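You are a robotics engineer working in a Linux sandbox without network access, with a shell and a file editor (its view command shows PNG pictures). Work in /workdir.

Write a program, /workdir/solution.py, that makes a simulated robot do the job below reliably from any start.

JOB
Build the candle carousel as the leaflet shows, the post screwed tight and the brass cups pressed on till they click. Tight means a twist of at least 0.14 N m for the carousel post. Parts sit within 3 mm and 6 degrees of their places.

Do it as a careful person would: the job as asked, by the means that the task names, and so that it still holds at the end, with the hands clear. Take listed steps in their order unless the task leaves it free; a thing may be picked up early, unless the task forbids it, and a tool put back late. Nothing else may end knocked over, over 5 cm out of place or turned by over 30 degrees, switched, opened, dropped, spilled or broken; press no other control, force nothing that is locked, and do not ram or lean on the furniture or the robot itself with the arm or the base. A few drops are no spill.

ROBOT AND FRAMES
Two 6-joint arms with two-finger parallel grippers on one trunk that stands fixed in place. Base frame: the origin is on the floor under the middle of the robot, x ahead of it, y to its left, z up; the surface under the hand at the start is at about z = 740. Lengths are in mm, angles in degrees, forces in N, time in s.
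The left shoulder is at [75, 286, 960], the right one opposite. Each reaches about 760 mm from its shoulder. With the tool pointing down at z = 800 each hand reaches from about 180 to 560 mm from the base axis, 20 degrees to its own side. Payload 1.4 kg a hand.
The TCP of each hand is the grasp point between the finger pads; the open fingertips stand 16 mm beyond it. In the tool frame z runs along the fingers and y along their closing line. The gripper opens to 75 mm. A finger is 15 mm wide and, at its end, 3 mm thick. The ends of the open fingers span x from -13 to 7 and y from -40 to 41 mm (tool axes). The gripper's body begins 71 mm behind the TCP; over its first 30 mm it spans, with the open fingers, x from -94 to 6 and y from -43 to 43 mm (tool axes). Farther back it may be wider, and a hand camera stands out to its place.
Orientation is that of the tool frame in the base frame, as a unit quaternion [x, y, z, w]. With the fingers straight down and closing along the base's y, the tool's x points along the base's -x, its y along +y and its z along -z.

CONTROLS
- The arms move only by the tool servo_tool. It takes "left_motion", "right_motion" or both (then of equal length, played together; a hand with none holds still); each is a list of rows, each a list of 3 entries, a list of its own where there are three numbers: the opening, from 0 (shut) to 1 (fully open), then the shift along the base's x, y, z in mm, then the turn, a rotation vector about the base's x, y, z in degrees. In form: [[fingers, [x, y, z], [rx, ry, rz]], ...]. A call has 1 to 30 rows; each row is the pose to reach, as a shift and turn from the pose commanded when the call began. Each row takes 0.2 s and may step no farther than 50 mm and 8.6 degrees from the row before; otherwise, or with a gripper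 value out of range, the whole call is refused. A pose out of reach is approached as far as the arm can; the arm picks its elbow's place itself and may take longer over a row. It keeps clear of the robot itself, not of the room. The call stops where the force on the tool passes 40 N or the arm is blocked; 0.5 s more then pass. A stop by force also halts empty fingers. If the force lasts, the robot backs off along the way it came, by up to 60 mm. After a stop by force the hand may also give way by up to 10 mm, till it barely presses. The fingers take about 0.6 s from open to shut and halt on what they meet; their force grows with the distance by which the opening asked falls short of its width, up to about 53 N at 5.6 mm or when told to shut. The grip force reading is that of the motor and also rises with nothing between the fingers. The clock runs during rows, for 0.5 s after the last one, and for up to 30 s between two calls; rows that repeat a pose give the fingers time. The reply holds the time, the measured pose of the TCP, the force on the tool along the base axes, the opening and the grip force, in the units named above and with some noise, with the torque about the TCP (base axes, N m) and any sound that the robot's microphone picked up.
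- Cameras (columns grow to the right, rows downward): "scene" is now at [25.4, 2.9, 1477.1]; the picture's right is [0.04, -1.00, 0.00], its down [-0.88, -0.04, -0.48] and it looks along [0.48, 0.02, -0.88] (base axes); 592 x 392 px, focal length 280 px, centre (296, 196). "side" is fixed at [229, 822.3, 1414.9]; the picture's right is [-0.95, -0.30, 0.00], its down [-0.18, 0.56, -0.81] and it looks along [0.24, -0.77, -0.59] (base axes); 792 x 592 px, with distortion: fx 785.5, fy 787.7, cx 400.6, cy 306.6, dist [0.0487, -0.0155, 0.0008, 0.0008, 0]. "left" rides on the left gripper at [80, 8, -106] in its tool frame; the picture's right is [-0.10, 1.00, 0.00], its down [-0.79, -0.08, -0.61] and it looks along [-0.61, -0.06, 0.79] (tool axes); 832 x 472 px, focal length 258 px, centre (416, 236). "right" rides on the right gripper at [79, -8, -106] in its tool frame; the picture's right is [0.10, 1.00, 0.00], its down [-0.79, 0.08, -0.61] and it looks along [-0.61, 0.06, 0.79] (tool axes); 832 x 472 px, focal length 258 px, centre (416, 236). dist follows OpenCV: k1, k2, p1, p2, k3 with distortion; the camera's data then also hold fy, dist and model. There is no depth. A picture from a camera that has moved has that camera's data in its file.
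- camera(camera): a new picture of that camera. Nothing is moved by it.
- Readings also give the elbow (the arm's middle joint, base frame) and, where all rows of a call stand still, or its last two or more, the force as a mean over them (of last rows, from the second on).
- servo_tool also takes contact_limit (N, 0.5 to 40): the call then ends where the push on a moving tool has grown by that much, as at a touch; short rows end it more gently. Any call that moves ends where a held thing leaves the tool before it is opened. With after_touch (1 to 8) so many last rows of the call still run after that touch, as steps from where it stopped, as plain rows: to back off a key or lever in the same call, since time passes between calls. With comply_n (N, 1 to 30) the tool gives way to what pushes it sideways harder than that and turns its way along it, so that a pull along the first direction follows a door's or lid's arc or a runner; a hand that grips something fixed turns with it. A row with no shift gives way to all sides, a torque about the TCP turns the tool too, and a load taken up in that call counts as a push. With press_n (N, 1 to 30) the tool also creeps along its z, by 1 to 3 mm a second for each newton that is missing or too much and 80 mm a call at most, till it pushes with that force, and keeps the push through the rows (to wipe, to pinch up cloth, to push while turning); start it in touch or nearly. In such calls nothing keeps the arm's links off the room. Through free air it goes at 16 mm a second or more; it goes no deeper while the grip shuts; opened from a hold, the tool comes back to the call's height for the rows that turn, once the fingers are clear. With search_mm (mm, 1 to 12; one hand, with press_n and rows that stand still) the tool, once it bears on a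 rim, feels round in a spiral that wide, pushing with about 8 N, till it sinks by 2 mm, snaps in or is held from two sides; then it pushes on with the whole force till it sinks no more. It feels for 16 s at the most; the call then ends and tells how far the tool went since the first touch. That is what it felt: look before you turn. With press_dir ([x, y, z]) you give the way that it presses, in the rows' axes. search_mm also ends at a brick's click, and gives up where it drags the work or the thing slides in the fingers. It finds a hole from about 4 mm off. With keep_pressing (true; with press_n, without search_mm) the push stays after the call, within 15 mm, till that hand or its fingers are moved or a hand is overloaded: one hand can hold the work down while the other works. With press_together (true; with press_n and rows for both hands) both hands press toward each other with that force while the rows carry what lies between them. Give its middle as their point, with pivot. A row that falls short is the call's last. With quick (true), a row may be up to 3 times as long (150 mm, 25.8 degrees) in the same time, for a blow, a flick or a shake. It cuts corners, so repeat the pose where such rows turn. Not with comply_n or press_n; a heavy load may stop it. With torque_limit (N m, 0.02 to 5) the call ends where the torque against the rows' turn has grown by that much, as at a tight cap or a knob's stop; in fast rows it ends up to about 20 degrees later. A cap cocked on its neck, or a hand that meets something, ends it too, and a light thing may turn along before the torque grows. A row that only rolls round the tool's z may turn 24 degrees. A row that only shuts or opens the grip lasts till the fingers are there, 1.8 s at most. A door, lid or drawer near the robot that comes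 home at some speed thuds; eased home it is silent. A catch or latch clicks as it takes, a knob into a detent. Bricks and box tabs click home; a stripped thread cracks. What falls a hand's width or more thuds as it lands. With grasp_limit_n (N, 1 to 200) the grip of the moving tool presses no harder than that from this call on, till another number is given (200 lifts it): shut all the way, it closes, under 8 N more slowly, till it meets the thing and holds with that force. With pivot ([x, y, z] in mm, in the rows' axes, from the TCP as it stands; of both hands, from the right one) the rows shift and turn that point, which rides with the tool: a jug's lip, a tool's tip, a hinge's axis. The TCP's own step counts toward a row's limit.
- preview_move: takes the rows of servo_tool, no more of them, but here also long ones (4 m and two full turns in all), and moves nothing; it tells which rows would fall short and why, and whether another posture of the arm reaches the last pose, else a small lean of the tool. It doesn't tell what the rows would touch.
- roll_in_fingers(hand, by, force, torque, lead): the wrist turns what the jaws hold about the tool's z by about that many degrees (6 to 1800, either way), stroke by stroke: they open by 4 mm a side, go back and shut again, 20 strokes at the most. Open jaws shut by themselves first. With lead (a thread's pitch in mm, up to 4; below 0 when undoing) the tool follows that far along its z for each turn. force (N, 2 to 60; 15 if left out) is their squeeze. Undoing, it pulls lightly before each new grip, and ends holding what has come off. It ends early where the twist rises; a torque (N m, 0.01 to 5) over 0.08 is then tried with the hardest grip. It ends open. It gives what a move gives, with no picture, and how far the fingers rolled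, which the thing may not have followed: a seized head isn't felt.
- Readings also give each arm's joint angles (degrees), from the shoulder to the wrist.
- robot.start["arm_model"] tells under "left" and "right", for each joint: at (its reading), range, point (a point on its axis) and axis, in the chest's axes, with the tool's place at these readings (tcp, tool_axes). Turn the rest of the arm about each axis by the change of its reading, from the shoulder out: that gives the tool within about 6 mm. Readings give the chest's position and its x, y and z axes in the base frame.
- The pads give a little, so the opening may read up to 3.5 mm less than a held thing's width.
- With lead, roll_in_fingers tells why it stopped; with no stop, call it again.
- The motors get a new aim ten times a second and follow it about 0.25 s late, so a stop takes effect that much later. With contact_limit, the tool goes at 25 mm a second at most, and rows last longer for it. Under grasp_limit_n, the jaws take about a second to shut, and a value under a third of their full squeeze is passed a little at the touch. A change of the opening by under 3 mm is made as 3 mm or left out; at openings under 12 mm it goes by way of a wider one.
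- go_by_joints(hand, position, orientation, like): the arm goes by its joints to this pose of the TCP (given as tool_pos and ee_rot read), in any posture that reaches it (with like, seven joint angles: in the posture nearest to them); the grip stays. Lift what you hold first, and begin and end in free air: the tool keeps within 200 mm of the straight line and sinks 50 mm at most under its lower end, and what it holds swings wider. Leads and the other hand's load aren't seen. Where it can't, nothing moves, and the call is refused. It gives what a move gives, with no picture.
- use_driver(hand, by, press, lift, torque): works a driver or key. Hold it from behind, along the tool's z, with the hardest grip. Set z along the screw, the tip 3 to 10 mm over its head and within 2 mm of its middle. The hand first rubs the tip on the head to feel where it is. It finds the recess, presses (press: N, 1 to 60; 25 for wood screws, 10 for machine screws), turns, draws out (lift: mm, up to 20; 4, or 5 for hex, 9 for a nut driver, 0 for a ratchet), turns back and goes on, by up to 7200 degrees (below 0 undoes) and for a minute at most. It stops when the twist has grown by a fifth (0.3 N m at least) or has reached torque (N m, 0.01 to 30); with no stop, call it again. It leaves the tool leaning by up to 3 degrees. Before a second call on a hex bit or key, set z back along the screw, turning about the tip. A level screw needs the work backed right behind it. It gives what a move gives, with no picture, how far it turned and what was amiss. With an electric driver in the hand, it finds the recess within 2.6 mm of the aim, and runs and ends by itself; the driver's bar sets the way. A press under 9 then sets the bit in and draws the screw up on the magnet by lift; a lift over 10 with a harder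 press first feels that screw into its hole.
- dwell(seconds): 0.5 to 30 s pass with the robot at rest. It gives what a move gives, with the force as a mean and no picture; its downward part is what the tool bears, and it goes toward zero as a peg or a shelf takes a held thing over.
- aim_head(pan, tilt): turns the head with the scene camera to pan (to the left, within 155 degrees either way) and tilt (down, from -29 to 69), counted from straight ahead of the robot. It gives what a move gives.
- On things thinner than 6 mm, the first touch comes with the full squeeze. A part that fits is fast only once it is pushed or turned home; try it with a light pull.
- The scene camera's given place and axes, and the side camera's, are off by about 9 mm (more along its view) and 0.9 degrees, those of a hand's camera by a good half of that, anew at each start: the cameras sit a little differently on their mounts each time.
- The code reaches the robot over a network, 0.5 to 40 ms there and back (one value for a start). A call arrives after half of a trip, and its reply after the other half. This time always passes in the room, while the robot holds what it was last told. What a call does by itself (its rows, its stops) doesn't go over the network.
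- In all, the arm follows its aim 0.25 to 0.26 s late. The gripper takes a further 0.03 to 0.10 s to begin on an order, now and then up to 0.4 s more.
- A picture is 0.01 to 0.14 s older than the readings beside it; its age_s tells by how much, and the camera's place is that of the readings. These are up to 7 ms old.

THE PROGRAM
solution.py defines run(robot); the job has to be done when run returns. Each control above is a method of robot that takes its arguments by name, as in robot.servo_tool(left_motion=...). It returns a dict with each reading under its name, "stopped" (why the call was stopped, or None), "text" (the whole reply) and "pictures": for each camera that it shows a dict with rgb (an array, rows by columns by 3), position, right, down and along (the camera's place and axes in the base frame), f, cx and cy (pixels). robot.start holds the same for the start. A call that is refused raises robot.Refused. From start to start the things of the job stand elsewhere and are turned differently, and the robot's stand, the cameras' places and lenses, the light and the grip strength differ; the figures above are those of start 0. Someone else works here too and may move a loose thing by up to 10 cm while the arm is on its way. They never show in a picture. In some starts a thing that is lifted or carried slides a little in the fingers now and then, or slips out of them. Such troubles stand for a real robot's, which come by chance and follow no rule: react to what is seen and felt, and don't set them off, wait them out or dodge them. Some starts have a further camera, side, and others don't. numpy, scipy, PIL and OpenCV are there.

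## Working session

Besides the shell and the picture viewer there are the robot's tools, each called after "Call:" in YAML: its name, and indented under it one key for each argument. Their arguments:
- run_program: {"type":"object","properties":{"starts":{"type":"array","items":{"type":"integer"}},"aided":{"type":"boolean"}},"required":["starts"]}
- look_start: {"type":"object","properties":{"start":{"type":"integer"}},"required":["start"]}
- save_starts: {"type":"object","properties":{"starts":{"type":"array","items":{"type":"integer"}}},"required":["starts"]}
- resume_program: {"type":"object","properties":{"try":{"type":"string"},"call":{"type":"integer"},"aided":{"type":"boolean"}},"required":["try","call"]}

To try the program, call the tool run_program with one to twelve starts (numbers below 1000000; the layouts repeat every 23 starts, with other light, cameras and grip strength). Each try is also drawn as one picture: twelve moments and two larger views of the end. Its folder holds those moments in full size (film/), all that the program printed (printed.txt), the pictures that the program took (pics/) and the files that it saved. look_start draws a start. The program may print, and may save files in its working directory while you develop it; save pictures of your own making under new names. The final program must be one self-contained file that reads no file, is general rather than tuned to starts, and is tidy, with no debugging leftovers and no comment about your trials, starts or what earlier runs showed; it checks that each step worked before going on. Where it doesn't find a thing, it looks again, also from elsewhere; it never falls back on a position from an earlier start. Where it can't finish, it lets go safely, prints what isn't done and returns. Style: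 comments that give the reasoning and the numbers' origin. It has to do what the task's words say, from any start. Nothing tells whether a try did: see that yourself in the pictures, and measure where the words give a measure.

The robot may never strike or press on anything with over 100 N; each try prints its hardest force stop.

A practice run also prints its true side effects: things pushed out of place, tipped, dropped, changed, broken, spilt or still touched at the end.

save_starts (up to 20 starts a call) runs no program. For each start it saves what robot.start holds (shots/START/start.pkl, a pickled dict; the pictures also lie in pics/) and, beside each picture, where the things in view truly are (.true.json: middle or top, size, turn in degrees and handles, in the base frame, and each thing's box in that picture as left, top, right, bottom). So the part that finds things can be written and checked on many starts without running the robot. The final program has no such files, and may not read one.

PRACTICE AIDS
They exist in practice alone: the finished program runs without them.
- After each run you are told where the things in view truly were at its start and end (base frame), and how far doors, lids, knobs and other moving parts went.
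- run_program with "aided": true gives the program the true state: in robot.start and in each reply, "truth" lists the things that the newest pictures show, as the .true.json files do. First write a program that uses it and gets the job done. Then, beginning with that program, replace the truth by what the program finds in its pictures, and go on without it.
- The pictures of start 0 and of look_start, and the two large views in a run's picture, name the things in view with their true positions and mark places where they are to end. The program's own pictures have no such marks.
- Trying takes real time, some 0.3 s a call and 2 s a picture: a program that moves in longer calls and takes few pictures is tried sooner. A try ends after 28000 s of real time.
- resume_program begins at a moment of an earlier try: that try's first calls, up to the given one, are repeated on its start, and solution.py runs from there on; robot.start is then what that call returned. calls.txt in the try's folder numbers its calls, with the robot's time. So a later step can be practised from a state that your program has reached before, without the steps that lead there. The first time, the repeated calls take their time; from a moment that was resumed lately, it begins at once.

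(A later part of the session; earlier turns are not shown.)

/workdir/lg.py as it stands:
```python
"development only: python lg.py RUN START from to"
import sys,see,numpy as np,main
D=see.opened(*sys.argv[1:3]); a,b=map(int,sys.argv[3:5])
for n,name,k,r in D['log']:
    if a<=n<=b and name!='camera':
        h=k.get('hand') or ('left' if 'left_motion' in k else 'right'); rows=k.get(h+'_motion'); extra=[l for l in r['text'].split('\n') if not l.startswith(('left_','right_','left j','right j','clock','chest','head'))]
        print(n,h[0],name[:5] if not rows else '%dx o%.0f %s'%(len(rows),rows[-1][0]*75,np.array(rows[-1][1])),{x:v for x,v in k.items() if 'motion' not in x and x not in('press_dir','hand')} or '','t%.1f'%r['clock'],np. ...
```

```bash
cd /workdir; ls; cat stop.txt; wc -l src/*.py; cat src/k_job.py
```

```text
__pycache__
build.py
cap.txt
col.py
cs.py
cz.py
dev.py
dz.py
dz2.py
dz3.py
e.py
ed.py
exp1.py
exp2.py
exp3.py
exp4.py
exp5.py
f3.py
f4.py
f5.py
f6.py
f7.py
fing.py
fit0.py
fit1.py
fit2.py
fl.py
fm.py
fr.py
geo.py
geo1.py
geo2.py
geo3.py
geo4.py
geo5.py
geo6.py
hv.py
hy.py
hy2.py
jl.py
k1.py
k2.py
kin0.py
lg.py
lg2.py
main.py
mg.py
mon.txt
nr.py
o1.txt
o2.txt
o5.py
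off.py
pf.py
pics
pr.py
prof.out
rec.py
resume.txt
rp.py
runs
see.py
shots
solution.py
src
src_036
start0
stop.txt
stub.py
sv.py
t.py
t2.py
t3.py
t4.py
tg.py
tr.sh
trk.py
truth.py
ts.py
v
vp.py
vw.py
s.tight
   103 src/a_frames.py
   149 src/b_shapes.py
   258 src/c_vision.py
   260 src/d_arm.py
   109 src/e_calibrate.py
   163 src/f_parts.py
   158 src/g_world.py
   274 src/h_plan.py
   231 src/i_bench.py
   260 src/j_handle.py
   276 src/k_job.py
  2241 total


# ---------------------------------------------------------------------------------------------
# The job
# ---------------------------------------------------------------------------------------------

PATIENCE = 36  # steps without a further part built in; a step that goes wrong counts thrice


class Builder(Hands):
    def __init__(self, robot):
        super().__init__(robot)
        self.refused = robot.Refused
        self.tight = self.shifted = False
        self.last = None  # the part that was carried last

    def hemmed_in(self, vane):
        """Whether the finished rotor would be in the way of lifting a loose vane."""
        room = self.room(vane, rotor=True)
        return (stances(self.ways("vane"), vane.kind, [vane.pose], room)[0].min() > 2.5
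                or norm(apply(vane.pose, VANE.corners)[:, :2] - self.base[:2, 3]).min() < 124)

    def plan(self, name):
        """The cheapest next carry; parts are only set down on the way if that is much easier."""
        seats = self.free_seats(name)
        parts = [arm.load for arm in self.arms if arm.load] or self.loose(name)
        if not parts:
            raise Trouble(f"no loose {name} is in sight")
        groups = [parts]
        if name == "vane" and not self.built("vane") and len(parts) > 1:
            groups.insert(0, [vane for vane in parts if self.hemmed_in(vane)])
        for parts in filter(None, groups):
            direct = parts is groups[-1] or len(parts) == 1
            leg = min((Leg(self, part, seats, False, direct) for part in parts), key=lambda leg: leg.cost)
            # The nearest parts go first, which makes room for setting down the others.
            for part in sorted(parts, key=lambda part: part.failures.sum() * 100
                               + part.pose[0, 3] * (part is not self.last)):
                if leg.cost > 4.5:
                    leg = min(leg, Leg(self, part, seats, True, direct), key=lambda leg: leg.cost)
                if leg.cost < 16:
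                    break
            if np.isfinite(leg.cost):
                return leg
        raise Trouble(f"no hand can bring a {name} to its seat")

    def rotor_turn(self):
        """By how much to turn the rotor so that a free slot is easy to reach; 0 if one is."""
        hub, room = self.built("hub")[0], self.room(*self.built("vane"))
        ways = [(arm, grasp) for arm, grasp in self.ways("vane") if grasp.awkward < 5]
        angles = np.arange(-180, 180, 10)
        poses = [hub.pose @ turn(a * Z) @ seat.home for a in angles for seat in self.free_seats("vane")]
        costs = stances(ways, KINDS["vane"], poses, room)[0]
        costs = (costs + [grasp.awkward for _, grasp in ways]).reshape(len(angles), -1)
        # The rotor doesn't stop exactly, so the angles next to the chosen one have to do as well.
        safe = np.minimum(ndimage.maximum_filter1d(costs, 3, axis=0, mode="wrap"), costs + 4).min(1)
        best = (safe + np.abs(angles) / 60).argmin()
        return angles[best] * (costs[angles == 0].min() > safe[best] + Leg.EFFORT)

    def turn_rotor(self, angle):
        """Turns the rotor as far that way as a hand can, with a vane between its open fingers."""
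        hub, room = self.built("hub")[0], self.room(*self.built("vane"))
        # The fingers go 5 mm, or 10 degrees, before they touch the bar.
        turns = np.array([turn(np.sign(angle) * a * Z) for a in range(0, abs(angle) + 11, 5)])
        options = []
        for arm, vane, grasp in itertools.product(self.arms, self.built("vane"), GRASPS["vane"][:12]):
            costs = stance_costs(arm, hub.pose @ turns @ vane.seat.home @ grasp.pose, grasp, room)
            count = np.argmax(np.r_[costs, np.inf] > 1.5)
            options.append((count - grasp.cost - grasp.awkward / 8, count, arm, vane, grasp))
        _, count, arm, vane, grasp = max(options, key=lambda option: option[0])
        if count < 4:
            return False
        arm.opening = grasp.opening
        self.travel(arm, hover(arm, vane.pose @ grasp.pose, 50))
        for height in (18, 2):
            self.find_seat(arm.look(), hub, True)
            arm.move(shift(height * Z) @ vane.pose @ grasp.pose, 0.3)
        tools = shift(2 * Z) @ hub.pose @ turns[:count] @ vane.seat.home @ grasp.pose
        arm.follow(arm.solve(tools)[0], 0.3)
        hub.home = hub.home @ turns[count - 3]
        self.set_base(self.base)
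        self.back_out(arm)
        self.find_seat(arm.look(), hub, True)
        return True

    def base_place(self, middle):
        """A free place within 40 mm from which the base's seats are neither too near nor too far."""
        wanted = np.clip(np.clip(middle[0], 330, 430) - middle[0], -38, 38)
        things = np.vstack([self.clutter] + [apply(part.pose, part.shape.skin)
                                             for part in self.parts if not part.seat])
        places = middle + box(wanted * np.array([1, 0.75, 0.5]), (0, -12, 12), (0,))
        return next((place for place in places
                     if abs(wanted) > 25 and norm((things - place)[:, :2]).min() > 110), middle)

    def shift_base(self, arm, way):
        """With open fingers round the post: lifts the base a little and sets it down aside."""
        lead, start = arm.lead, arm.pose
        arm.grip(0, 40)
        arm.lean(18 * Z, rows=5)  # its weight of 4 N and the joints' friction take half of this
        goal = shift(way + (arm.pose - start)[2, 3] * Z) @ start
        arm.move(goal, 0.15)
        arm.settle(goal, (2, 2, 6))
        arm.follow([arm.solve(shift(way - 5 * Z) @ start)[0] + lead], 0.15)
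        arm.relax(lead)
        arm.grip(45)
        self.set_base(shift((arm.pose - start)[:3, 3] * [1, 1, 0]) @ self.base)
        self.find_seat(arm.look(), None, True)

    def screw(self, post):
        """Turns the post home, stroke by stroke."""
        spins = np.array([turn(a * Z) for a in range(180, -181, -4)])
        room, options = self.room(post), []
        for arm, grasp in itertools.product(self.arms, GRASPS["post"][2:8]):
            tools = shift(post.pose[:3, 3]) @ spins @ grasp.pose
            postures, slack = arm.solve(tools)
            good = ((slack > 5) & (arm.solve(lifted(tools, 35))[1] > 0)
                    & (room.clearance(arm, postures, 45) > 10))
            runs, count = ndimage.label(good)
            options += [((runs == k).sum() - 10 * grasp.cost + postures[runs == k, 2].min() / 10,
                         arm, tools[runs == k]) for k in range(1, count + 1)]
        if not options:
            raise Trouble("no hand can turn the post")
        _, arm, tools = max(options, key=lambda option: option[0])
        first, place = post.pose[:3, 3].copy(), self.base_place(self.base[:3, 3])

        def arc(sink=0.0, back=0.0):
            """A stroke round the post; `back` of what the base has drifted is undone on the way."""
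            drift = post.pose[:3, 3] - first
            return arm.solve(np.array([shift(drift * [1 - b, 1 - b, 1] - sink * Z) @ tool for b, tool
                                       in zip(np.linspace(0, back, len(tools)), tools)]))[0]

        def thread_left():
            shot = arm.look()
            self.find_seat(shot, None, True)
            fit = Fit([shot], POST, post.pose, [0.5, 0.5, 3, 0.5, 0.5, 1], (5, 3, 2))
            post.home = shift((inv(self.base) @ fit.pose)[2, 3] * Z)
            self.set_base(self.base)
            return post.home[2, 3] - 20

        arm.opening = 45
        self.travel(arm, hover(arm, tools[0], 60))
        thread_left()
        arm.move(arm.tool(arc()[0]))
        left = thread_left()
        for _ in range(30):
            arm.settle(arm.tool(arc()[0]), (1, 1, 3))
            lead = arm.lead
            arm.grip(0, 40)
            # Pushing down keeps the base from sliding or turning along.
            stroke = arc(1, 0.5)
            stroke += arm.spring(-12 * Z, post.pose[:3, 3], stroke)
            arm.follow(stroke[:1], 0.3)
            stopped = arm.follow(stroke, 1.0 if left > 1.3 else 0.6, torque_limit=0.25)
            arm.relax(lead)
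            arm.grip(45)
            arm.follow(arc()[:np.abs(arc() - arm.posture).sum(1).argmin() + 1][::-1])
            left = thread_left()
            if stopped and "torque" in stopped and left < 0.8:
                post.home = post.seat.home = shift(20 * Z)
                self.set_base(self.base)
                way = (place - self.base[:3, 3]) * [1, 1, 0]
                self.tight = self.shifted or norm(way) < 15
                if not self.tight:  # one more stroke follows, to be sure that it has stayed tight
                    self.shifted = True
                    arm.follow(arc()[:len(tools) // 2])
                    self.shift_base(arm, way)
                arm.opening = 75
                return self.back_out(arm, 60)
        raise Trouble("the post does not get tight")

    def carry(self, leg):
        arm, part = leg.arm, leg.part
        self.last = part
        part.failures[leg.choice] += 3  # stays only if this carry goes wrong
        fallen = self.fallen.copy()
        if not arm.load and not self.take(leg):
            part.failures[leg.choice] -= 2
            return
        self.fallen.add(part.kind.name)
        if leg.grasp.loose:  # the part may have turned in the fingers, which calls for a new plan
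            self.feel_held(arm.look(), part, loose=True)
            leg = self.plan(part.kind.name)
        if not leg.seat:
            self.set_down(leg)
        elif not self.install(leg):
            return
        part.failures[leg.choice] -= 3
        self.fallen = fallen

    def install(self, leg):
        arm, part = leg.arm, leg.part
        self.insert(leg)
        part.seat, part.home = leg.seat, leg.seat.home
        if part.kind.name == "vane":
            part.home = part.home @ DROOP
        if part.kind.name == "hub":
            part.home = inv(leg.seat.bearer.pose) @ spun_like(part.kind, leg.seat.pose,
                                                              arm.pose @ part.held)
        self.set_base(self.base)
        self.let_go(leg)
        return self.check(arm.look(), part)

    def check(self, shot, part):
        """Whether a part that has been let go sits at its home; if not, it counts as loose."""
        self.find_seat(shot, part.seat.bearer, False)
        fit = Fit([shot], part.showing, part.pose, [0.5, 0.5, 4, 2, 2, 2], (6, 4, 3, 2))
        off = gap(fit.pose, part.pose)
        if fit.share > 0.35 and off[2] < 2.8 and norm(off[3:5]) < 7:
            return True
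        part.seat, part.pose = None, fit.pose
        if fit.share < 0.6:
            raise Trouble(f"a {part.kind.name} is not in its seat")
        return False

    def retreat(self):
        """Stops pushing, frees fingers that hold no part, and rises out of whatever is near."""
        for arm in self.busy if self.parts else []:
            arm.relax(0)
            if not arm.load and arm.opening == 0:
                arm.grip(min(arm.width + 12, 75))
            self.back_out(arm, 30)

    def next_kind(self):
        held = [arm.load.kind.name for arm in self.arms if arm.load]
        return next(iter(held + [name for name, kind in KINDS.items()
                                 if len(self.built(name)) < kind.count]), None)

    def step(self):
        if self.built("post") and not self.tight:
            return self.screw(self.built("post")[0])
        if self.next_kind() == "vane" and self.built("vane") and not any(a.load for a in self.arms):
            angle = self.rotor_turn()
            if angle and self.turn_rotor(angle):
                return None
        return self.carry(self.plan(self.next_kind()))

    def build(self):
        """Works till a last look confirms that all is built, or till it gets no further."""
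        troubles, most, idle, sure = 0, 0, 0, False
        while idle < PATIENCE:
            try:
                if not sure:
                    self.retreat()
                    if self.bare is None:
                        self.first_look(troubles)
                    else:
                        self.look_again(troubles)
                    if not self.next_kind():
                        return
                self.step()
                sure = bool(self.next_kind())
            except (Trouble, self.refused) as trouble:
                print("Trouble:", trouble)
                troubles, idle, sure = troubles + 1, idle + 2, False
            most, idle = (len(self.built()), 0) if len(self.built()) > most else (most, idle + 1)

    def stand_back(self):
        """Sets down what is still held, and takes both hands away."""
        for arm in sorted(self.arms, key=lambda arm: not arm.load):
            try:
                if arm.load:
                    self.retreat()
                    self.set_down(Leg(self, arm.load, [], True))
                self.park(arm)
            except (Trouble, self.refused) as trouble:
                print("Trouble:", trouble)


def run(robot):
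    builder = Builder(robot)
    try:
        builder.build()
    finally:
        builder.stand_back()
    lacking = [f"{kind.count - len(builder.built(name))} x {name}" for name, kind in KINDS.items()
               if len(builder.built(name)) < kind.count] + ["tightening the post"] * (not builder.tight)
    print("Not done: " + ", ".join(lacking) if lacking else "The carousel is built.")
```

```bash
cd /workdir; python lg.py 38 40 150 175 200
```

```text
150 l 2x o0 [0. 0. 0.] {'grasp_limit_n': 40} t314.7 [493.3  34.  862.1] F [-1.5  1.8 -0.3] Mz -0.06 w 18.7 
151 l 5x o0 [-24.7   4.4 -46.3]  t316.2 [491.2  32.  859.4] F [ 4.9 -3.  11.6] Mz 0.07 w 18.7 
152 l 30x o0 [ 4.7 25.5 -2. ] {'torque_limit': 0.25} t318.2 [491.6  35.9 862.1] F [-4.2  4.1  0.5] Mz 0.04 w 18.7 stopped in row 4 (left hand): the torque grew by the amount asked; the commanded pose is now the measured one
153 l 2x o0 [ 2.3  0.4 -0.8]  t319.2 [492.9  36.  862.4] F [-6.3  5.8 -0.5] Mz -0.02 w 18.7 
154 l 2x o45 [0. 0. 0.] {'grasp_limit_n': 200} t320.3 [493.4  35.  862.2] F [-1.7  1.1  0.2] Mz 0.0 w 44.5 
155 l 5x o45 [-0.1 -2.   2.9]  t321.9 [493.7  32.8 864.3] F [ 0.7 -0.2 -0.6] Mz -0.05 w 44.5 
157 l 14x o45 [1.1 8.5 2.7]  t325.5 [493.9  39.6 863.1] F [ 4.1 -3.3 -0.4] Mz 0.01 w 44.5 
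158 l 2x o0 [0. 0. 0.] {'grasp_limit_n': 40} t327.2 [494.7  42.8 863.8] F [ 1.   0.2 -0.7] Mz -0.01 w 18.4 
159 l 5x o0 [-0.8 -0.  18. ]  t328.7 [489.4  45.7 866.7] F [-0.4  0.4 -3.9] Mz 0.03 w 18.4 
160 l 13x o0 [-34.3  -8.7  -0.5]  t331.9 [455.4  40.5 865.3] F [ 2.4 -0.2 -2.6] Mz 0.03 w 18.4 
161 l 2x o0 [-0.2 -2.6  1.3]  t332.8 [453.6  39.7 865.5] F [ 0.7  1.  -4.4] Mz 0.01 w 18.4 
162 l 2x o0 [ 1.3 -2.   1.2]  t333.8 [450.6  37.3 865.5] F [-1.3  1.5 -4.6] Mz 0.04 w 18.4 
163 l 2x o0 [ 3.8 -0.3  1.2]  t334.7 [450.9  37.4 866.2] F [-1.   1.3 -5.5] Mz 0.05 w 18.4 
164 l 6x o0 [ -8.7  11.1 -26.6]  t336.4 [450.5  40.1 863.2] F [-1.1 -1.4  5.1] Mz 0.02 w 18.4 
165 l 2x o0 [-4.8  2.8  5.1]  t337.4 [449.4  40.3 863.6] F [-1.  -0.5 -1. ] Mz 0.04 w 18.4 
166 l 2x o45 [0. 0. 0.] {'grasp_limit_n': 200} t338.5 [449.4  40.2 863.6] F [ 0.2  0.5 -0.5] Mz -0.02 w 44.5 
168 l 8x o75 [ 0.1 -0.6 59.7]  t340.9 [450.5  40.8 920.1] F [-0.5  0.2 -0.7] Mz 0.02 w 74.5 
169 l 18x o45 [-0.5 -5.9  4. ]  t345.2 [450.2  32.5 930.7] F [ 4.4 -3.5  1.4] Mz -0.03 w 44.5 
171 l 8x o45 [ -2.4   2.8 -65.8]  t347.6 [448.6  36.6 865.1] F [ 1.4 -0.9  1.1] Mz -0.01 w 44.5 
173 l 2x o45 [ 1.3 -2.  -0.3]  t348.7 [449.3  35.7 863.6] F [-3.3  2.5 -0.7] Mz 0.01 w 44.5 
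174 l 2x o45 [ 0.5 -1.3  0.8]  t349.7 [450.2  34.4 864.7] F [0.5 0.4 0.3] Mz 0.02 w 44.5 
175 l 2x o0 [0. 0. 0.] {'grasp_limit_n': 40} t351.4 [448.7  34.2 862.4] F [-4.8  3.4 -0.3] Mz 0.04 w 18.4 
```

```bash
cd /workdir; cat src/a_frames.py src/d_arm.py src/e_calibrate.py
```

```text
"""Builds the candle carousel in the leaflet's order: post, trees, cups, candles, hub, vanes.

The motors' readings miss the true hand by degrees, so everything rests on the hand cameras:
the arms are first calibrated on the carousel's base, every part is found by fitting its shape
to pictures, and each part is steered onto its seat with both of them in one picture.
Lengths are in mm, angles in degrees, and a pose is a 4 x 4 matrix.
"""
import copy
import itertools
from functools import cache, cached_property

import cv2
import numpy as np
from scipy import ndimage
from scipy.optimize import least_squares
from scipy.spatial import ConvexHull, cKDTree
from scipy.spatial.transform import Rotation


class Trouble(Exception):
    """One attempt at a step went wrong; the caller may look again and retry."""


# ---------------------------------------------------------------------------------------------
# Poses
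# ---------------------------------------------------------------------------------------------

X, Y, Z = np.eye(3)
TABLE = 740.0


def norm(v):
    return np.linalg.norm(v, axis=-1)


def unit(v):
    return v / np.maximum(norm(v), 1e-9)[..., None]


def wrap(angle, period=360.0):
    return (angle + period / 2) % period - period / 2


def ramp(x, zero, one):
    return np.clip((x - zero) / (one - zero), 0, 1)


def shift(v):
    pose = np.eye(4)
    pose[:3, 3] = v
    return pose


def turn(rotvec, about=(0, 0, 0)):
    pose = np.eye(4)
    pose[:3, :3] = cv2.Rodrigues(np.radians(np.asarray(rotvec, float)))[0]
    pose[:3, 3] = about - pose[:3, :3] @ about
    return pose


def twist(step, about):
    """A turn by step[3:] about a point, then a shift by step[:3]."""
    return shift(step[:3]) @ turn(step[3:], about)


def inv(pose):
    return np.linalg.inv(pose)


def apply(pose, points):
    return np.asarray(points, float) @ pose[:3, :3].T + pose[:3, 3]


def rotvec(pose):
    return Rotation.from_matrix(pose[..., :3, :3]).as_rotvec(degrees=True)


def gap(to, start, point=(0, 0, 0)):
    """The twist from one pose to another, about a point given in the body's own frame."""
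    return np.r_[apply(to, point) - apply(start, point), rotvec(to @ inv(start))]


def heading(v):
    return np.degrees(np.arctan2(v[1], v[0]))


def angle_between(a, b):
    return np.degrees(np.arctan2(norm(np.cross(a, b)), np.dot(a, b)))


def tilt(pose):
    return angle_between(pose[:3, 2], Z)


def swing(a, b):
    """The shortest rotation vector that takes direction a to direction b."""
    return unit(np.cross(a, b)) * angle_between(a, b)


def tool_pose(position, yaw=0.0, pitch=0.0, roll=0.0):
    """Fingers down, the camera looking along yaw; pitch leans the fingertips that way."""
    return (shift(position) @ turn(yaw * Z) @ turn(roll * X) @ turn(-pitch * Y)
            @ np.diag([-1.0, 1, -1, 1]))


# ---------------------------------------------------------------------------------------------
# Arms. Link lengths and joint ranges are those of robot.start["arm_model"]; a posture is the
# six joints that move. `side` is 1 for the left arm and -1 for the right.
# ---------------------------------------------------------------------------------------------

LINKS = np.array([[60, 0, 960], [20, 0, 0], [0, 0, 264.05], [245.05, 0, 60], [74, 0, 0],
                  [0, 0, 0]])
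WRIST = np.array([-44.05, 0, -166.3])  # where the last two axes cross, in the tool frame
FLANGE = shift([166.3, 0, -44.05]) @ turn(90 * Y)
# The elbow is straight at 13.8. Under about 31 the hand drifts by centimetres that the readings
# don't show, so it is kept above that.
LOWEST = np.array([-148, -88, 32, -88, 2, -118.0])
HIGHEST = np.array([173, 118, 175, 88, 178, 118.0])
STIFFNESS = np.array([1.4, 1.4, 1.4, 0.175, 0.175, 0.175])  # N m per degree, from pushing
PLATFORM = np.array([160.0, 893.0])  # front edge (x) and top (z) of the slab that bears the arms


def joint_axes(side):
    return np.array([-side * Z, Y, Y, Y, side * Z, -side * X])


@cache
def joint_terms(side):
    """A joint's pose on the link before it is terms[0] + sin * terms[1] + (1 - cos) * terms[2]."""
    cross = np.pad(np.cross(np.eye(3), joint_axes(side)[:, None]), ((0, 0), (0, 1), (0, 1)))
    return np.array([shift(link) for link in LINKS]), cross, cross @ cross


def link_poses(side, postures):
    """The poses of the six links and of the tool, for one posture or an array of them."""
    angles = np.radians(np.subtract(postures, [0, 0, 90, 0, 90, 0]))[..., None, None]
    terms = joint_terms(side)
    steps = terms[0] + np.sin(angles) * terms[1] + (1 - np.cos(angles)) * terms[2]
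    poses = list(itertools.accumulate([shift(300 * side * Y), *np.moveaxis(steps, -3, 0), FLANGE],
                                      np.matmul))
    return np.stack(poses[1:], axis=-3)


def forward(side, postures):
    return link_poses(side, postures)[..., 6, :, :]


def joint_room(postures):
    return np.minimum(postures - LOWEST, HIGHEST - postures).min(-1)


def inverse(side, poses):
    """The elbow-up posture for each tool pose, and the degrees left to the nearest joint stop."""
    upper, lower = LINKS[2, 2], norm(LINKS[3])
    bend = np.arctan2(LINKS[3, 2], LINKS[3, 0])
    wrist = poses[..., :3, :3] @ WRIST + poses[..., :3, 3] - LINKS[0] - 300 * side * Y
    bearing = np.arctan2(wrist[..., 1], wrist[..., 0])
    cos, sin = np.cos(bearing), np.sin(bearing)
    ahead = cos[..., None] * poses[..., 0, :3] + sin[..., None] * poses[..., 1, :3]
    across = cos[..., None] * poses[..., 1, :3] - sin[..., None] * poses[..., 0, :3]
    dip = np.arctan2(-poses[..., 2, 2], ahead[..., 2])
    out = norm(wrist[..., :2]) - LINKS[1, 0] - LINKS[4, 0] * np.cos(dip)
    up = wrist[..., 2] + LINKS[4, 0] * np.sin(dip)
    elbow = np.arccos(np.clip((out**2 + up**2 - upper**2 - lower**2) / (2 * upper * lower), -1, 1))
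    shoulder = np.arctan2(out, up) - np.arctan2(lower * np.sin(elbow), upper + lower * np.cos(elbow))
    postures = np.degrees(np.stack([
        -side * bearing, shoulder, elbow + bend, dip - shoulder - elbow - bend + np.pi / 2,
        np.pi / 2 + side * np.arcsin(np.clip(across[..., 2], -1, 1)),
        -side * np.arctan2(across[..., 0], across[..., 1])], axis=-1))
    return postures, joint_room(postures)


def bent(posture):
    """Draws a stretched arm in by a few mm, so that its elbow stays safe when it sags."""
    return posture + max(LOWEST[2] + 7 - posture[2], 0) * np.array([0, -0.5, 1, -0.5, 0, 0])


def gravity_torques(side, postures):
    """N m on each joint, from rough masses (kg) at the middles of the links and in the hand."""
    links = link_poses(side, postures)
    at = links[..., :6, :2, 3]
    centres = np.concatenate([(at[..., 1:4, :] + at[..., 2:5, :]) / 2, np.array(
        [[-44, 0, -146, 1], [-36, 0, -91, 1]]) @ links[..., 6, :2, :].swapaxes(-1, -2)], axis=-2)
    borne = np.triu(np.ones((6, 5)), -1) * [1.4, 1.0, 0.45, 0.4, 0.75]  # by each joint
    levers = 9.81e-3 * (borne @ centres - borne.sum(1)[:, None] * at)
    axes = (links[..., :6, :2, :3] * joint_axes(side)[:, None]).sum(-1)
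    return axes[..., 1] * levers[..., 0] - axes[..., 0] * levers[..., 1]


def densify(postures, step):
    return np.vstack([np.linspace(a, b, int(np.abs(b - a).max() / step) + 2)[:-1]
                      for a, b in zip(postures, postures[1:])] + [postures[-1]])


def straight(start, goal, point=(0, 0, 0)):
    """Poses along the way on which a point of the tool goes straight; the start is left out."""
    step = gap(goal, start, point)
    count = int(max(norm(step[:3]) / 10, norm(step[3:]) / 4)) + 1
    return np.array([twist(step * k / count, apply(start, point)) @ start
                     for k in range(1, count + 1)])


def camera_pose(picture):
    pose = shift(picture["position"])
    u, _, v = np.linalg.svd(np.c_[picture["right"], picture["down"], picture["along"]])
    pose[:3, :3] = u @ v
    return pose


class Arm:
    """One arm. Poses are true poses unless they are called readings or aims; postures are
    always as the motors count them."""

    # What separates the readings from the truth: six joint offsets, each joint's sag in degrees
    # per N m, and a twist of the arm's foot. Means and sigmas, from calibrating a dozen arms.
    TYPICAL = np.array([0, 0.5, -0.5, 0, 0, 0, 0, 0.03, 0.03, 0.4, 0.6, 0, 0, 0, 0, 0, -1.2, 0])
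    DOUBT = np.array([0.6, 1, 1, 2.5, 2.5, 2.5, 0.01, 0.03, 0.05, 0.25, 0.3, 0.01,
                      12, 6, 6, 0.3, 0.4, 0.01])

    def __init__(self, robot, name):
        self.robot, self.name = robot, name
        self.side = 1 if name == "left" else -1
        self.shoulder = LINKS[0] + 300 * self.side * Y
        self.errors = self.TYPICAL
        self.opening = 75.0
        self.load, self.load_width = None, 0.0  # the part in the fingers
        self.snaps = 0
        self.adrift = False  # after a stop, the pose that is now commanded is only roughly known
        self.note(robot.start)
        self.aim = self.reading
        self.given_mount = inv(self.reading) @ camera_pose(robot.start["pictures"][name])
        self.mount, self.mounts = self.given_mount, []

    def note(self, reply):
        self.reply = reply
        self.reading = shift(reply[self.name + "_tool_pos"])
        self.reading[:3, :3] = Rotation.from_quat(reply[self.name + "_ee_rot"]).as_matrix()
        self.width = reply[self.name + "_gripper_width"]
        self.force = np.array(reply[self.name + "_contact_force"])
        self.snaps += any(line.startswith("heard") and ("snap" in line or "click" in line)
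                          for line in reply["text"].split("\n"))

    def joint_errors(self, postures):
        return self.errors[:6] + self.errors[6:12] * gravity_torques(self.side, postures)

    def links(self, postures):
        return (twist(self.errors[12:], self.shoulder)
                @ link_poses(self.side, postures + self.joint_errors(postures)))

    def tool(self, postures):
        return self.links(postures)[..., 6, :, :]

    def true(self, readings):
        return self.tool(inverse(self.side, readings)[0])

    def solve(self, poses):
        """Postures for tool poses, and the degrees that each leaves to the nearest joint stop."""
        joints = inverse(self.side, inv(twist(self.errors[12:], self.shoulder)) @ poses)[0]
        postures = joints - self.joint_errors(joints - self.errors[:6])
        return postures, joint_room(postures)

    @property
    def pose(self):
        return self.true(self.reading)

    @property
    def posture(self):
        return inverse(self.side, self.reading)[0]

    @property
    def lead(self):
        """How far each joint's aim is ahead of it."""
        return inverse(self.side, self.aim)[0] - self.posture

    def look(self):
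        picture = self.robot.camera(camera=self.name)["pictures"][self.name]
        if len(self.mounts) < 7:  # one rounded reading is 0.4 mm off, the median of seven isn't
            self.mounts.append(gap(inv(self.reading) @ camera_pose(picture), self.given_mount))
        self.reading = camera_pose(picture) @ inv(self.given_mount)
        shot = Shot(picture, np.eye(4))
        shot.arm, shot.reading, shot.width = self, self.reading, self.width
        return self.place(shot)

    def place(self, shot):
        """Gives one of this arm's pictures its pose and its blind area, by the calibration."""
        shot.tool = self.true(shot.reading)
        shot.eye = shot.tool @ self.mount
        shot.hidden = shot.mask(gripper(shot.width), shot.tool, 2)
        return shot

    def send(self, aims, **options):
        """Commands rows of poses as the motors read them; returns why it stopped, if it did."""
        for first in range(0, len(aims), 30):
            batch = aims[first:first + 30]
            rows = [[self.opening / 75, *gap(aim, self.aim).reshape(2, 3).tolist()]
                    for aim in batch]
            self.note(self.robot.servo_tool(**{self.name + "_motion": rows}, **options))
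            short = "out of reach" in self.reply["text"]
            stopped = self.reply["stopped"] or "out of reach" * short
            self.aim, self.adrift = (self.reading, True) if stopped else (batch[-1], self.adrift)
            if self.load and self.width < max(self.load_width - 7, self.load_width / 3):
                lost, self.load = self.load, None
                raise Trouble(f"a {lost.kind.name} slipped out of the {self.name} hand")
            if stopped:
                return stopped
        return None

    def rest(self, always=False):
        """To be called in free air, where the commanded pose is close to the reading."""
        if self.adrift or always:
            self.aim, self.adrift = self.reading, False

    def follow(self, postures, pace=1.0, **options):
        """Goes through postures at that share of the top speed, easing in and out so that the
        soft joints don't swing on."""
        postures = np.clip(postures, LOWEST + [0.5, 0.5, -5, 0.5, 0.5, 0.5], HIGHEST - 0.5)
        fine = densify(np.vstack([inverse(self.side, self.aim)[0], postures]), 0.5)
        poses = forward(self.side, fine)
        length = np.r_[0, np.cumsum(np.maximum.reduce([
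            norm(np.diff(poses[:, :3, 3], axis=0)) / 42,
            norm(rotvec(poses[1:] @ inv(poses[:-1]))) / 8,
            np.abs(np.diff(fine, axis=0))[:, :4].max(1) / 6]))]
        for count in itertools.count(1):
            k = np.arange(1, count + 1)
            done = np.cumsum(np.minimum.reduce([np.full(count, pace), 0.35 * k, 0.2 * k[::-1]]))
            if done[-1] >= length[-1]:
                break
        return self.send(forward(self.side, np.column_stack([
            np.interp(done / done[-1] * length[-1], length, joint) for joint in fine.T])), **options)

    def move(self, goal, pace=0.4, **options):
        """Straight to a pose. The lead that the joints have now makes up for their sag."""
        return self.follow(self.solve(straight(self.pose, goal))[0] + self.lead, pace, **options)

    def lean(self, *offsets, rows=3, **options):
        """Shifts the aim through offsets from where it is now. In free air the hand follows to
        within a mm or two; against something fixed the arm is a spring of about 0.7 N/mm."""
        corners = np.vstack([np.zeros(3), *offsets]) @ self.pose[:3, :3] @ self.reading[:3, :3].T
        return self.send([shift(step) @ self.aim for a, b in zip(corners, corners[1:])
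                          for step in np.linspace(a, b, rows + 1)[1:]], **options)

    def settle(self, goal, within, tries=3):
        """Moves the aim by what is missing till the hand is there."""
        for _ in range(tries):
            miss = goal[:3, 3] - self.pose[:3, 3]
            if (np.abs(miss) < within).all() or self.lean(np.clip(0.8 * miss, -5, 5), rows=2):
                return

    def spring(self, force, point, postures):
        """The leads with which the joints make a force at a point, and no other."""
        links = self.links(postures)[..., :6, :3, :]
        axes = (links[..., :3] * joint_axes(self.side)[:, None]).sum(-1)
        return np.cross(axes, point - links[..., 3]) @ force / 1000 / STIFFNESS

    def relax(self, lead):
        """Stops pushing: `lead` is what it was in free air."""
        self.follow([self.posture + lead], 0.3)

    def grip(self, opening, force=200):
        self.opening = opening
        if opening:
            self.load = None
        self.send([self.aim] * 2, grasp_limit_n=force)


# ---------------------------------------------------------------------------------------------
# Calibration
# ---------------------------------------------------------------------------------------------

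# The part of the table that the arms can reach, as a grid.
CORNER, CELL, GRID = np.array([120.0, -680.0]), 4.0, (180, 360)
RIM = Shape("brown", BASE.pieces)


def find_mount(arm, shots):
    """Where the camera truly sits on the hand, from how the open fingers show in it."""
    old = arm.given_mount
    arm.given_mount = twist(np.median(arm.mounts, axis=0), old[:3, 3]) @ old
    for shot in shots:
        shot.reading = shot.reading @ old @ inv(arm.given_mount)
    views = [Shot({"rgb": s.raw, "f": s.f, "cx": s.centre[0] + 0.5, "cy": s.centre[1] + 0.5},
                  arm.given_mount) for s in shots[:4]]
    for view in views:
        view.hidden[int(view.centre[1] + 0.21 * view.f):] = 1  # the sliders begin here
    # The stated mount may be a centimetre off, so the fit is begun from several sides.
    fit = max((Fit(views, fingers(shots[0].width), np.eye(4), [4, 4, 5, 0.35, 0.35, 0.35],
                   (14, 10, 7, 5, 4, 3, 2), shift(start))
               for start in [np.zeros(3), *box((0,), (-7, 7), (-7, 7))]), key=lambda fit: fit.share)
    if fit.share < 0.4:
        raise Trouble(f"the {arm.name} camera does not show the fingers")
    arm.mount = inv(fit.pose) @ arm.given_mount


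def spot_base(shots):
    """The base anywhere on the table: the one brown disc that is 200 mm wide."""
    seen = sum(s.flat(1 - s.hidden, TABLE + 15, CORNER, GRID, CELL) for s in shots)
    brown = sum(s.flat((s.colour("brown") - s.colour("table")) * (1 - s.hidden), TABLE + 15,
                       CORNER, GRID, CELL) for s in shots) / (seen + 0.01)
    radius = np.hypot(*np.mgrid[-30:31, -30:31]) * CELL
    disc = np.float32(radius < 95) - ((radius > 105) & (radius < 120))
    score = cv2.filter2D(brown, -1, disc, borderType=cv2.BORDER_CONSTANT)
    return shift([*(CORNER + CELL * np.array(np.unravel_index(score.argmax(), GRID))), TABLE])


def fit_base(shot, guess, spread, reaches):
    """The base in one picture, whichever way it is turned; None if it isn't clearly there."""
    rim = Fit([shot], RIM, guess, spread, reaches)
    if rim.share < 0.3:
        return None
    fit = Fit([shot], BASE, best_turn([shot], BASE, rim.pose, 90), [10, 10, 10, 3, 3, 5],
              (4, 3, 2, 2))
    return fit if fit.share > 0.55 and fit.count > 110 else None


def calibrate(arms, shots):
    """Finds the joint errors that make all pictures agree on one base, lying on the table."""
    sightings = [(s, fit_base(s, spot_base([s]), [20, 20, 20, 3, 3, 0.1], (16, 11, 7, 5, 3)))
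                 for s in shots]
    sightings = [(s, fit) for s, fit in sightings if fit]
    if not sightings:
        raise Trouble("the base is not in sight")
    middle = np.median([fit.pose[:2, 3] for _, fit in sightings], axis=0)
    turns = np.radians([4 * heading(fit.pose[:, 0]) for _, fit in sightings])
    base = shift([*middle, TABLE]) @ turn(np.angle(np.exp(1j * turns).sum(), deg=True) / 4 * Z)
    for _ in range(2):
        base = adjust_arms(arms, sightings, base)
        sightings = [(s, fit_base(s.arm.place(s), base, [5, 5, 5, 1, 1, 0.1], (6, 4, 3)))
                     for s in shots]
        sightings = [(s, fit) for s, fit in sightings if fit]
    for arm in arms:
        if sum(s.arm is arm and norm(fit.pose[:3, 3] - base[:3, 3]) < 6
               for s, fit in sightings) < 4:
            raise Trouble(f"too few pictures of the {arm.name} hand agree on the base")
    return base


def adjust_arms(arms, sightings, base):
    """One least-squares round over both arms' errors and the base's place and turn."""
    groups = []
    for arm in arms:
        own = [(s, fit) for s, fit in sightings if s.arm is arm]
        if own:
            # The holes repeat every 90 degrees. Backlash adds about 0.6 mm and 0.15 degrees
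            # to what a picture leaves open.
            seen = [inv(s.tool) @ fit.pose @ turn(90 * Z * round(
                heading((inv(fit.pose) @ base)[:, 0]) / 90)) for s, fit in own]
            scales = [np.linalg.cholesky(inv(inv(fit.information + 1e-3 * np.eye(6))
                                             + np.diag([0.6**2] * 3 + [0.15**2] * 3))).T
                      for _, fit in own]
            groups.append((arm, np.array([s.reading for s, _ in own]), np.array(seen),
                           np.array(scales)))

    def moved(x):
        return twist([x[0], x[1], 0, 0, 0, x[2]], base[:3, 3]) @ base

    def misses(x):
        target, result = moved(x), []
        for (arm, readings, seen, scales), scaled in zip(groups, np.split(x[3:], len(groups))):
            arm.errors = Arm.TYPICAL + scaled * Arm.DOUBT
            found = arm.true(readings) @ seen
            miss = np.c_[(found - target)[:, :3] @ [*BASE.middle, 1], rotvec(found @ inv(target))]
            # In the middle of the workspace the fingertips are within a few mm of their reading.
            middle = tool_pose([400, 150 * arm.side, 800])
            result += [np.einsum("nij,nj->ni", scales, miss).ravel(), scaled,
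                       gap(arm.true(middle), middle)[:3] / 3]
        return np.concatenate(result)

    x = np.zeros(3 + len(Arm.DOUBT) * len(groups))
    for loss in ("soft_l1", "cauchy"):
        x = least_squares(misses, x, loss=loss, f_scale=2.5, max_nfev=20).x
    misses(x)
    return moved(x)
```

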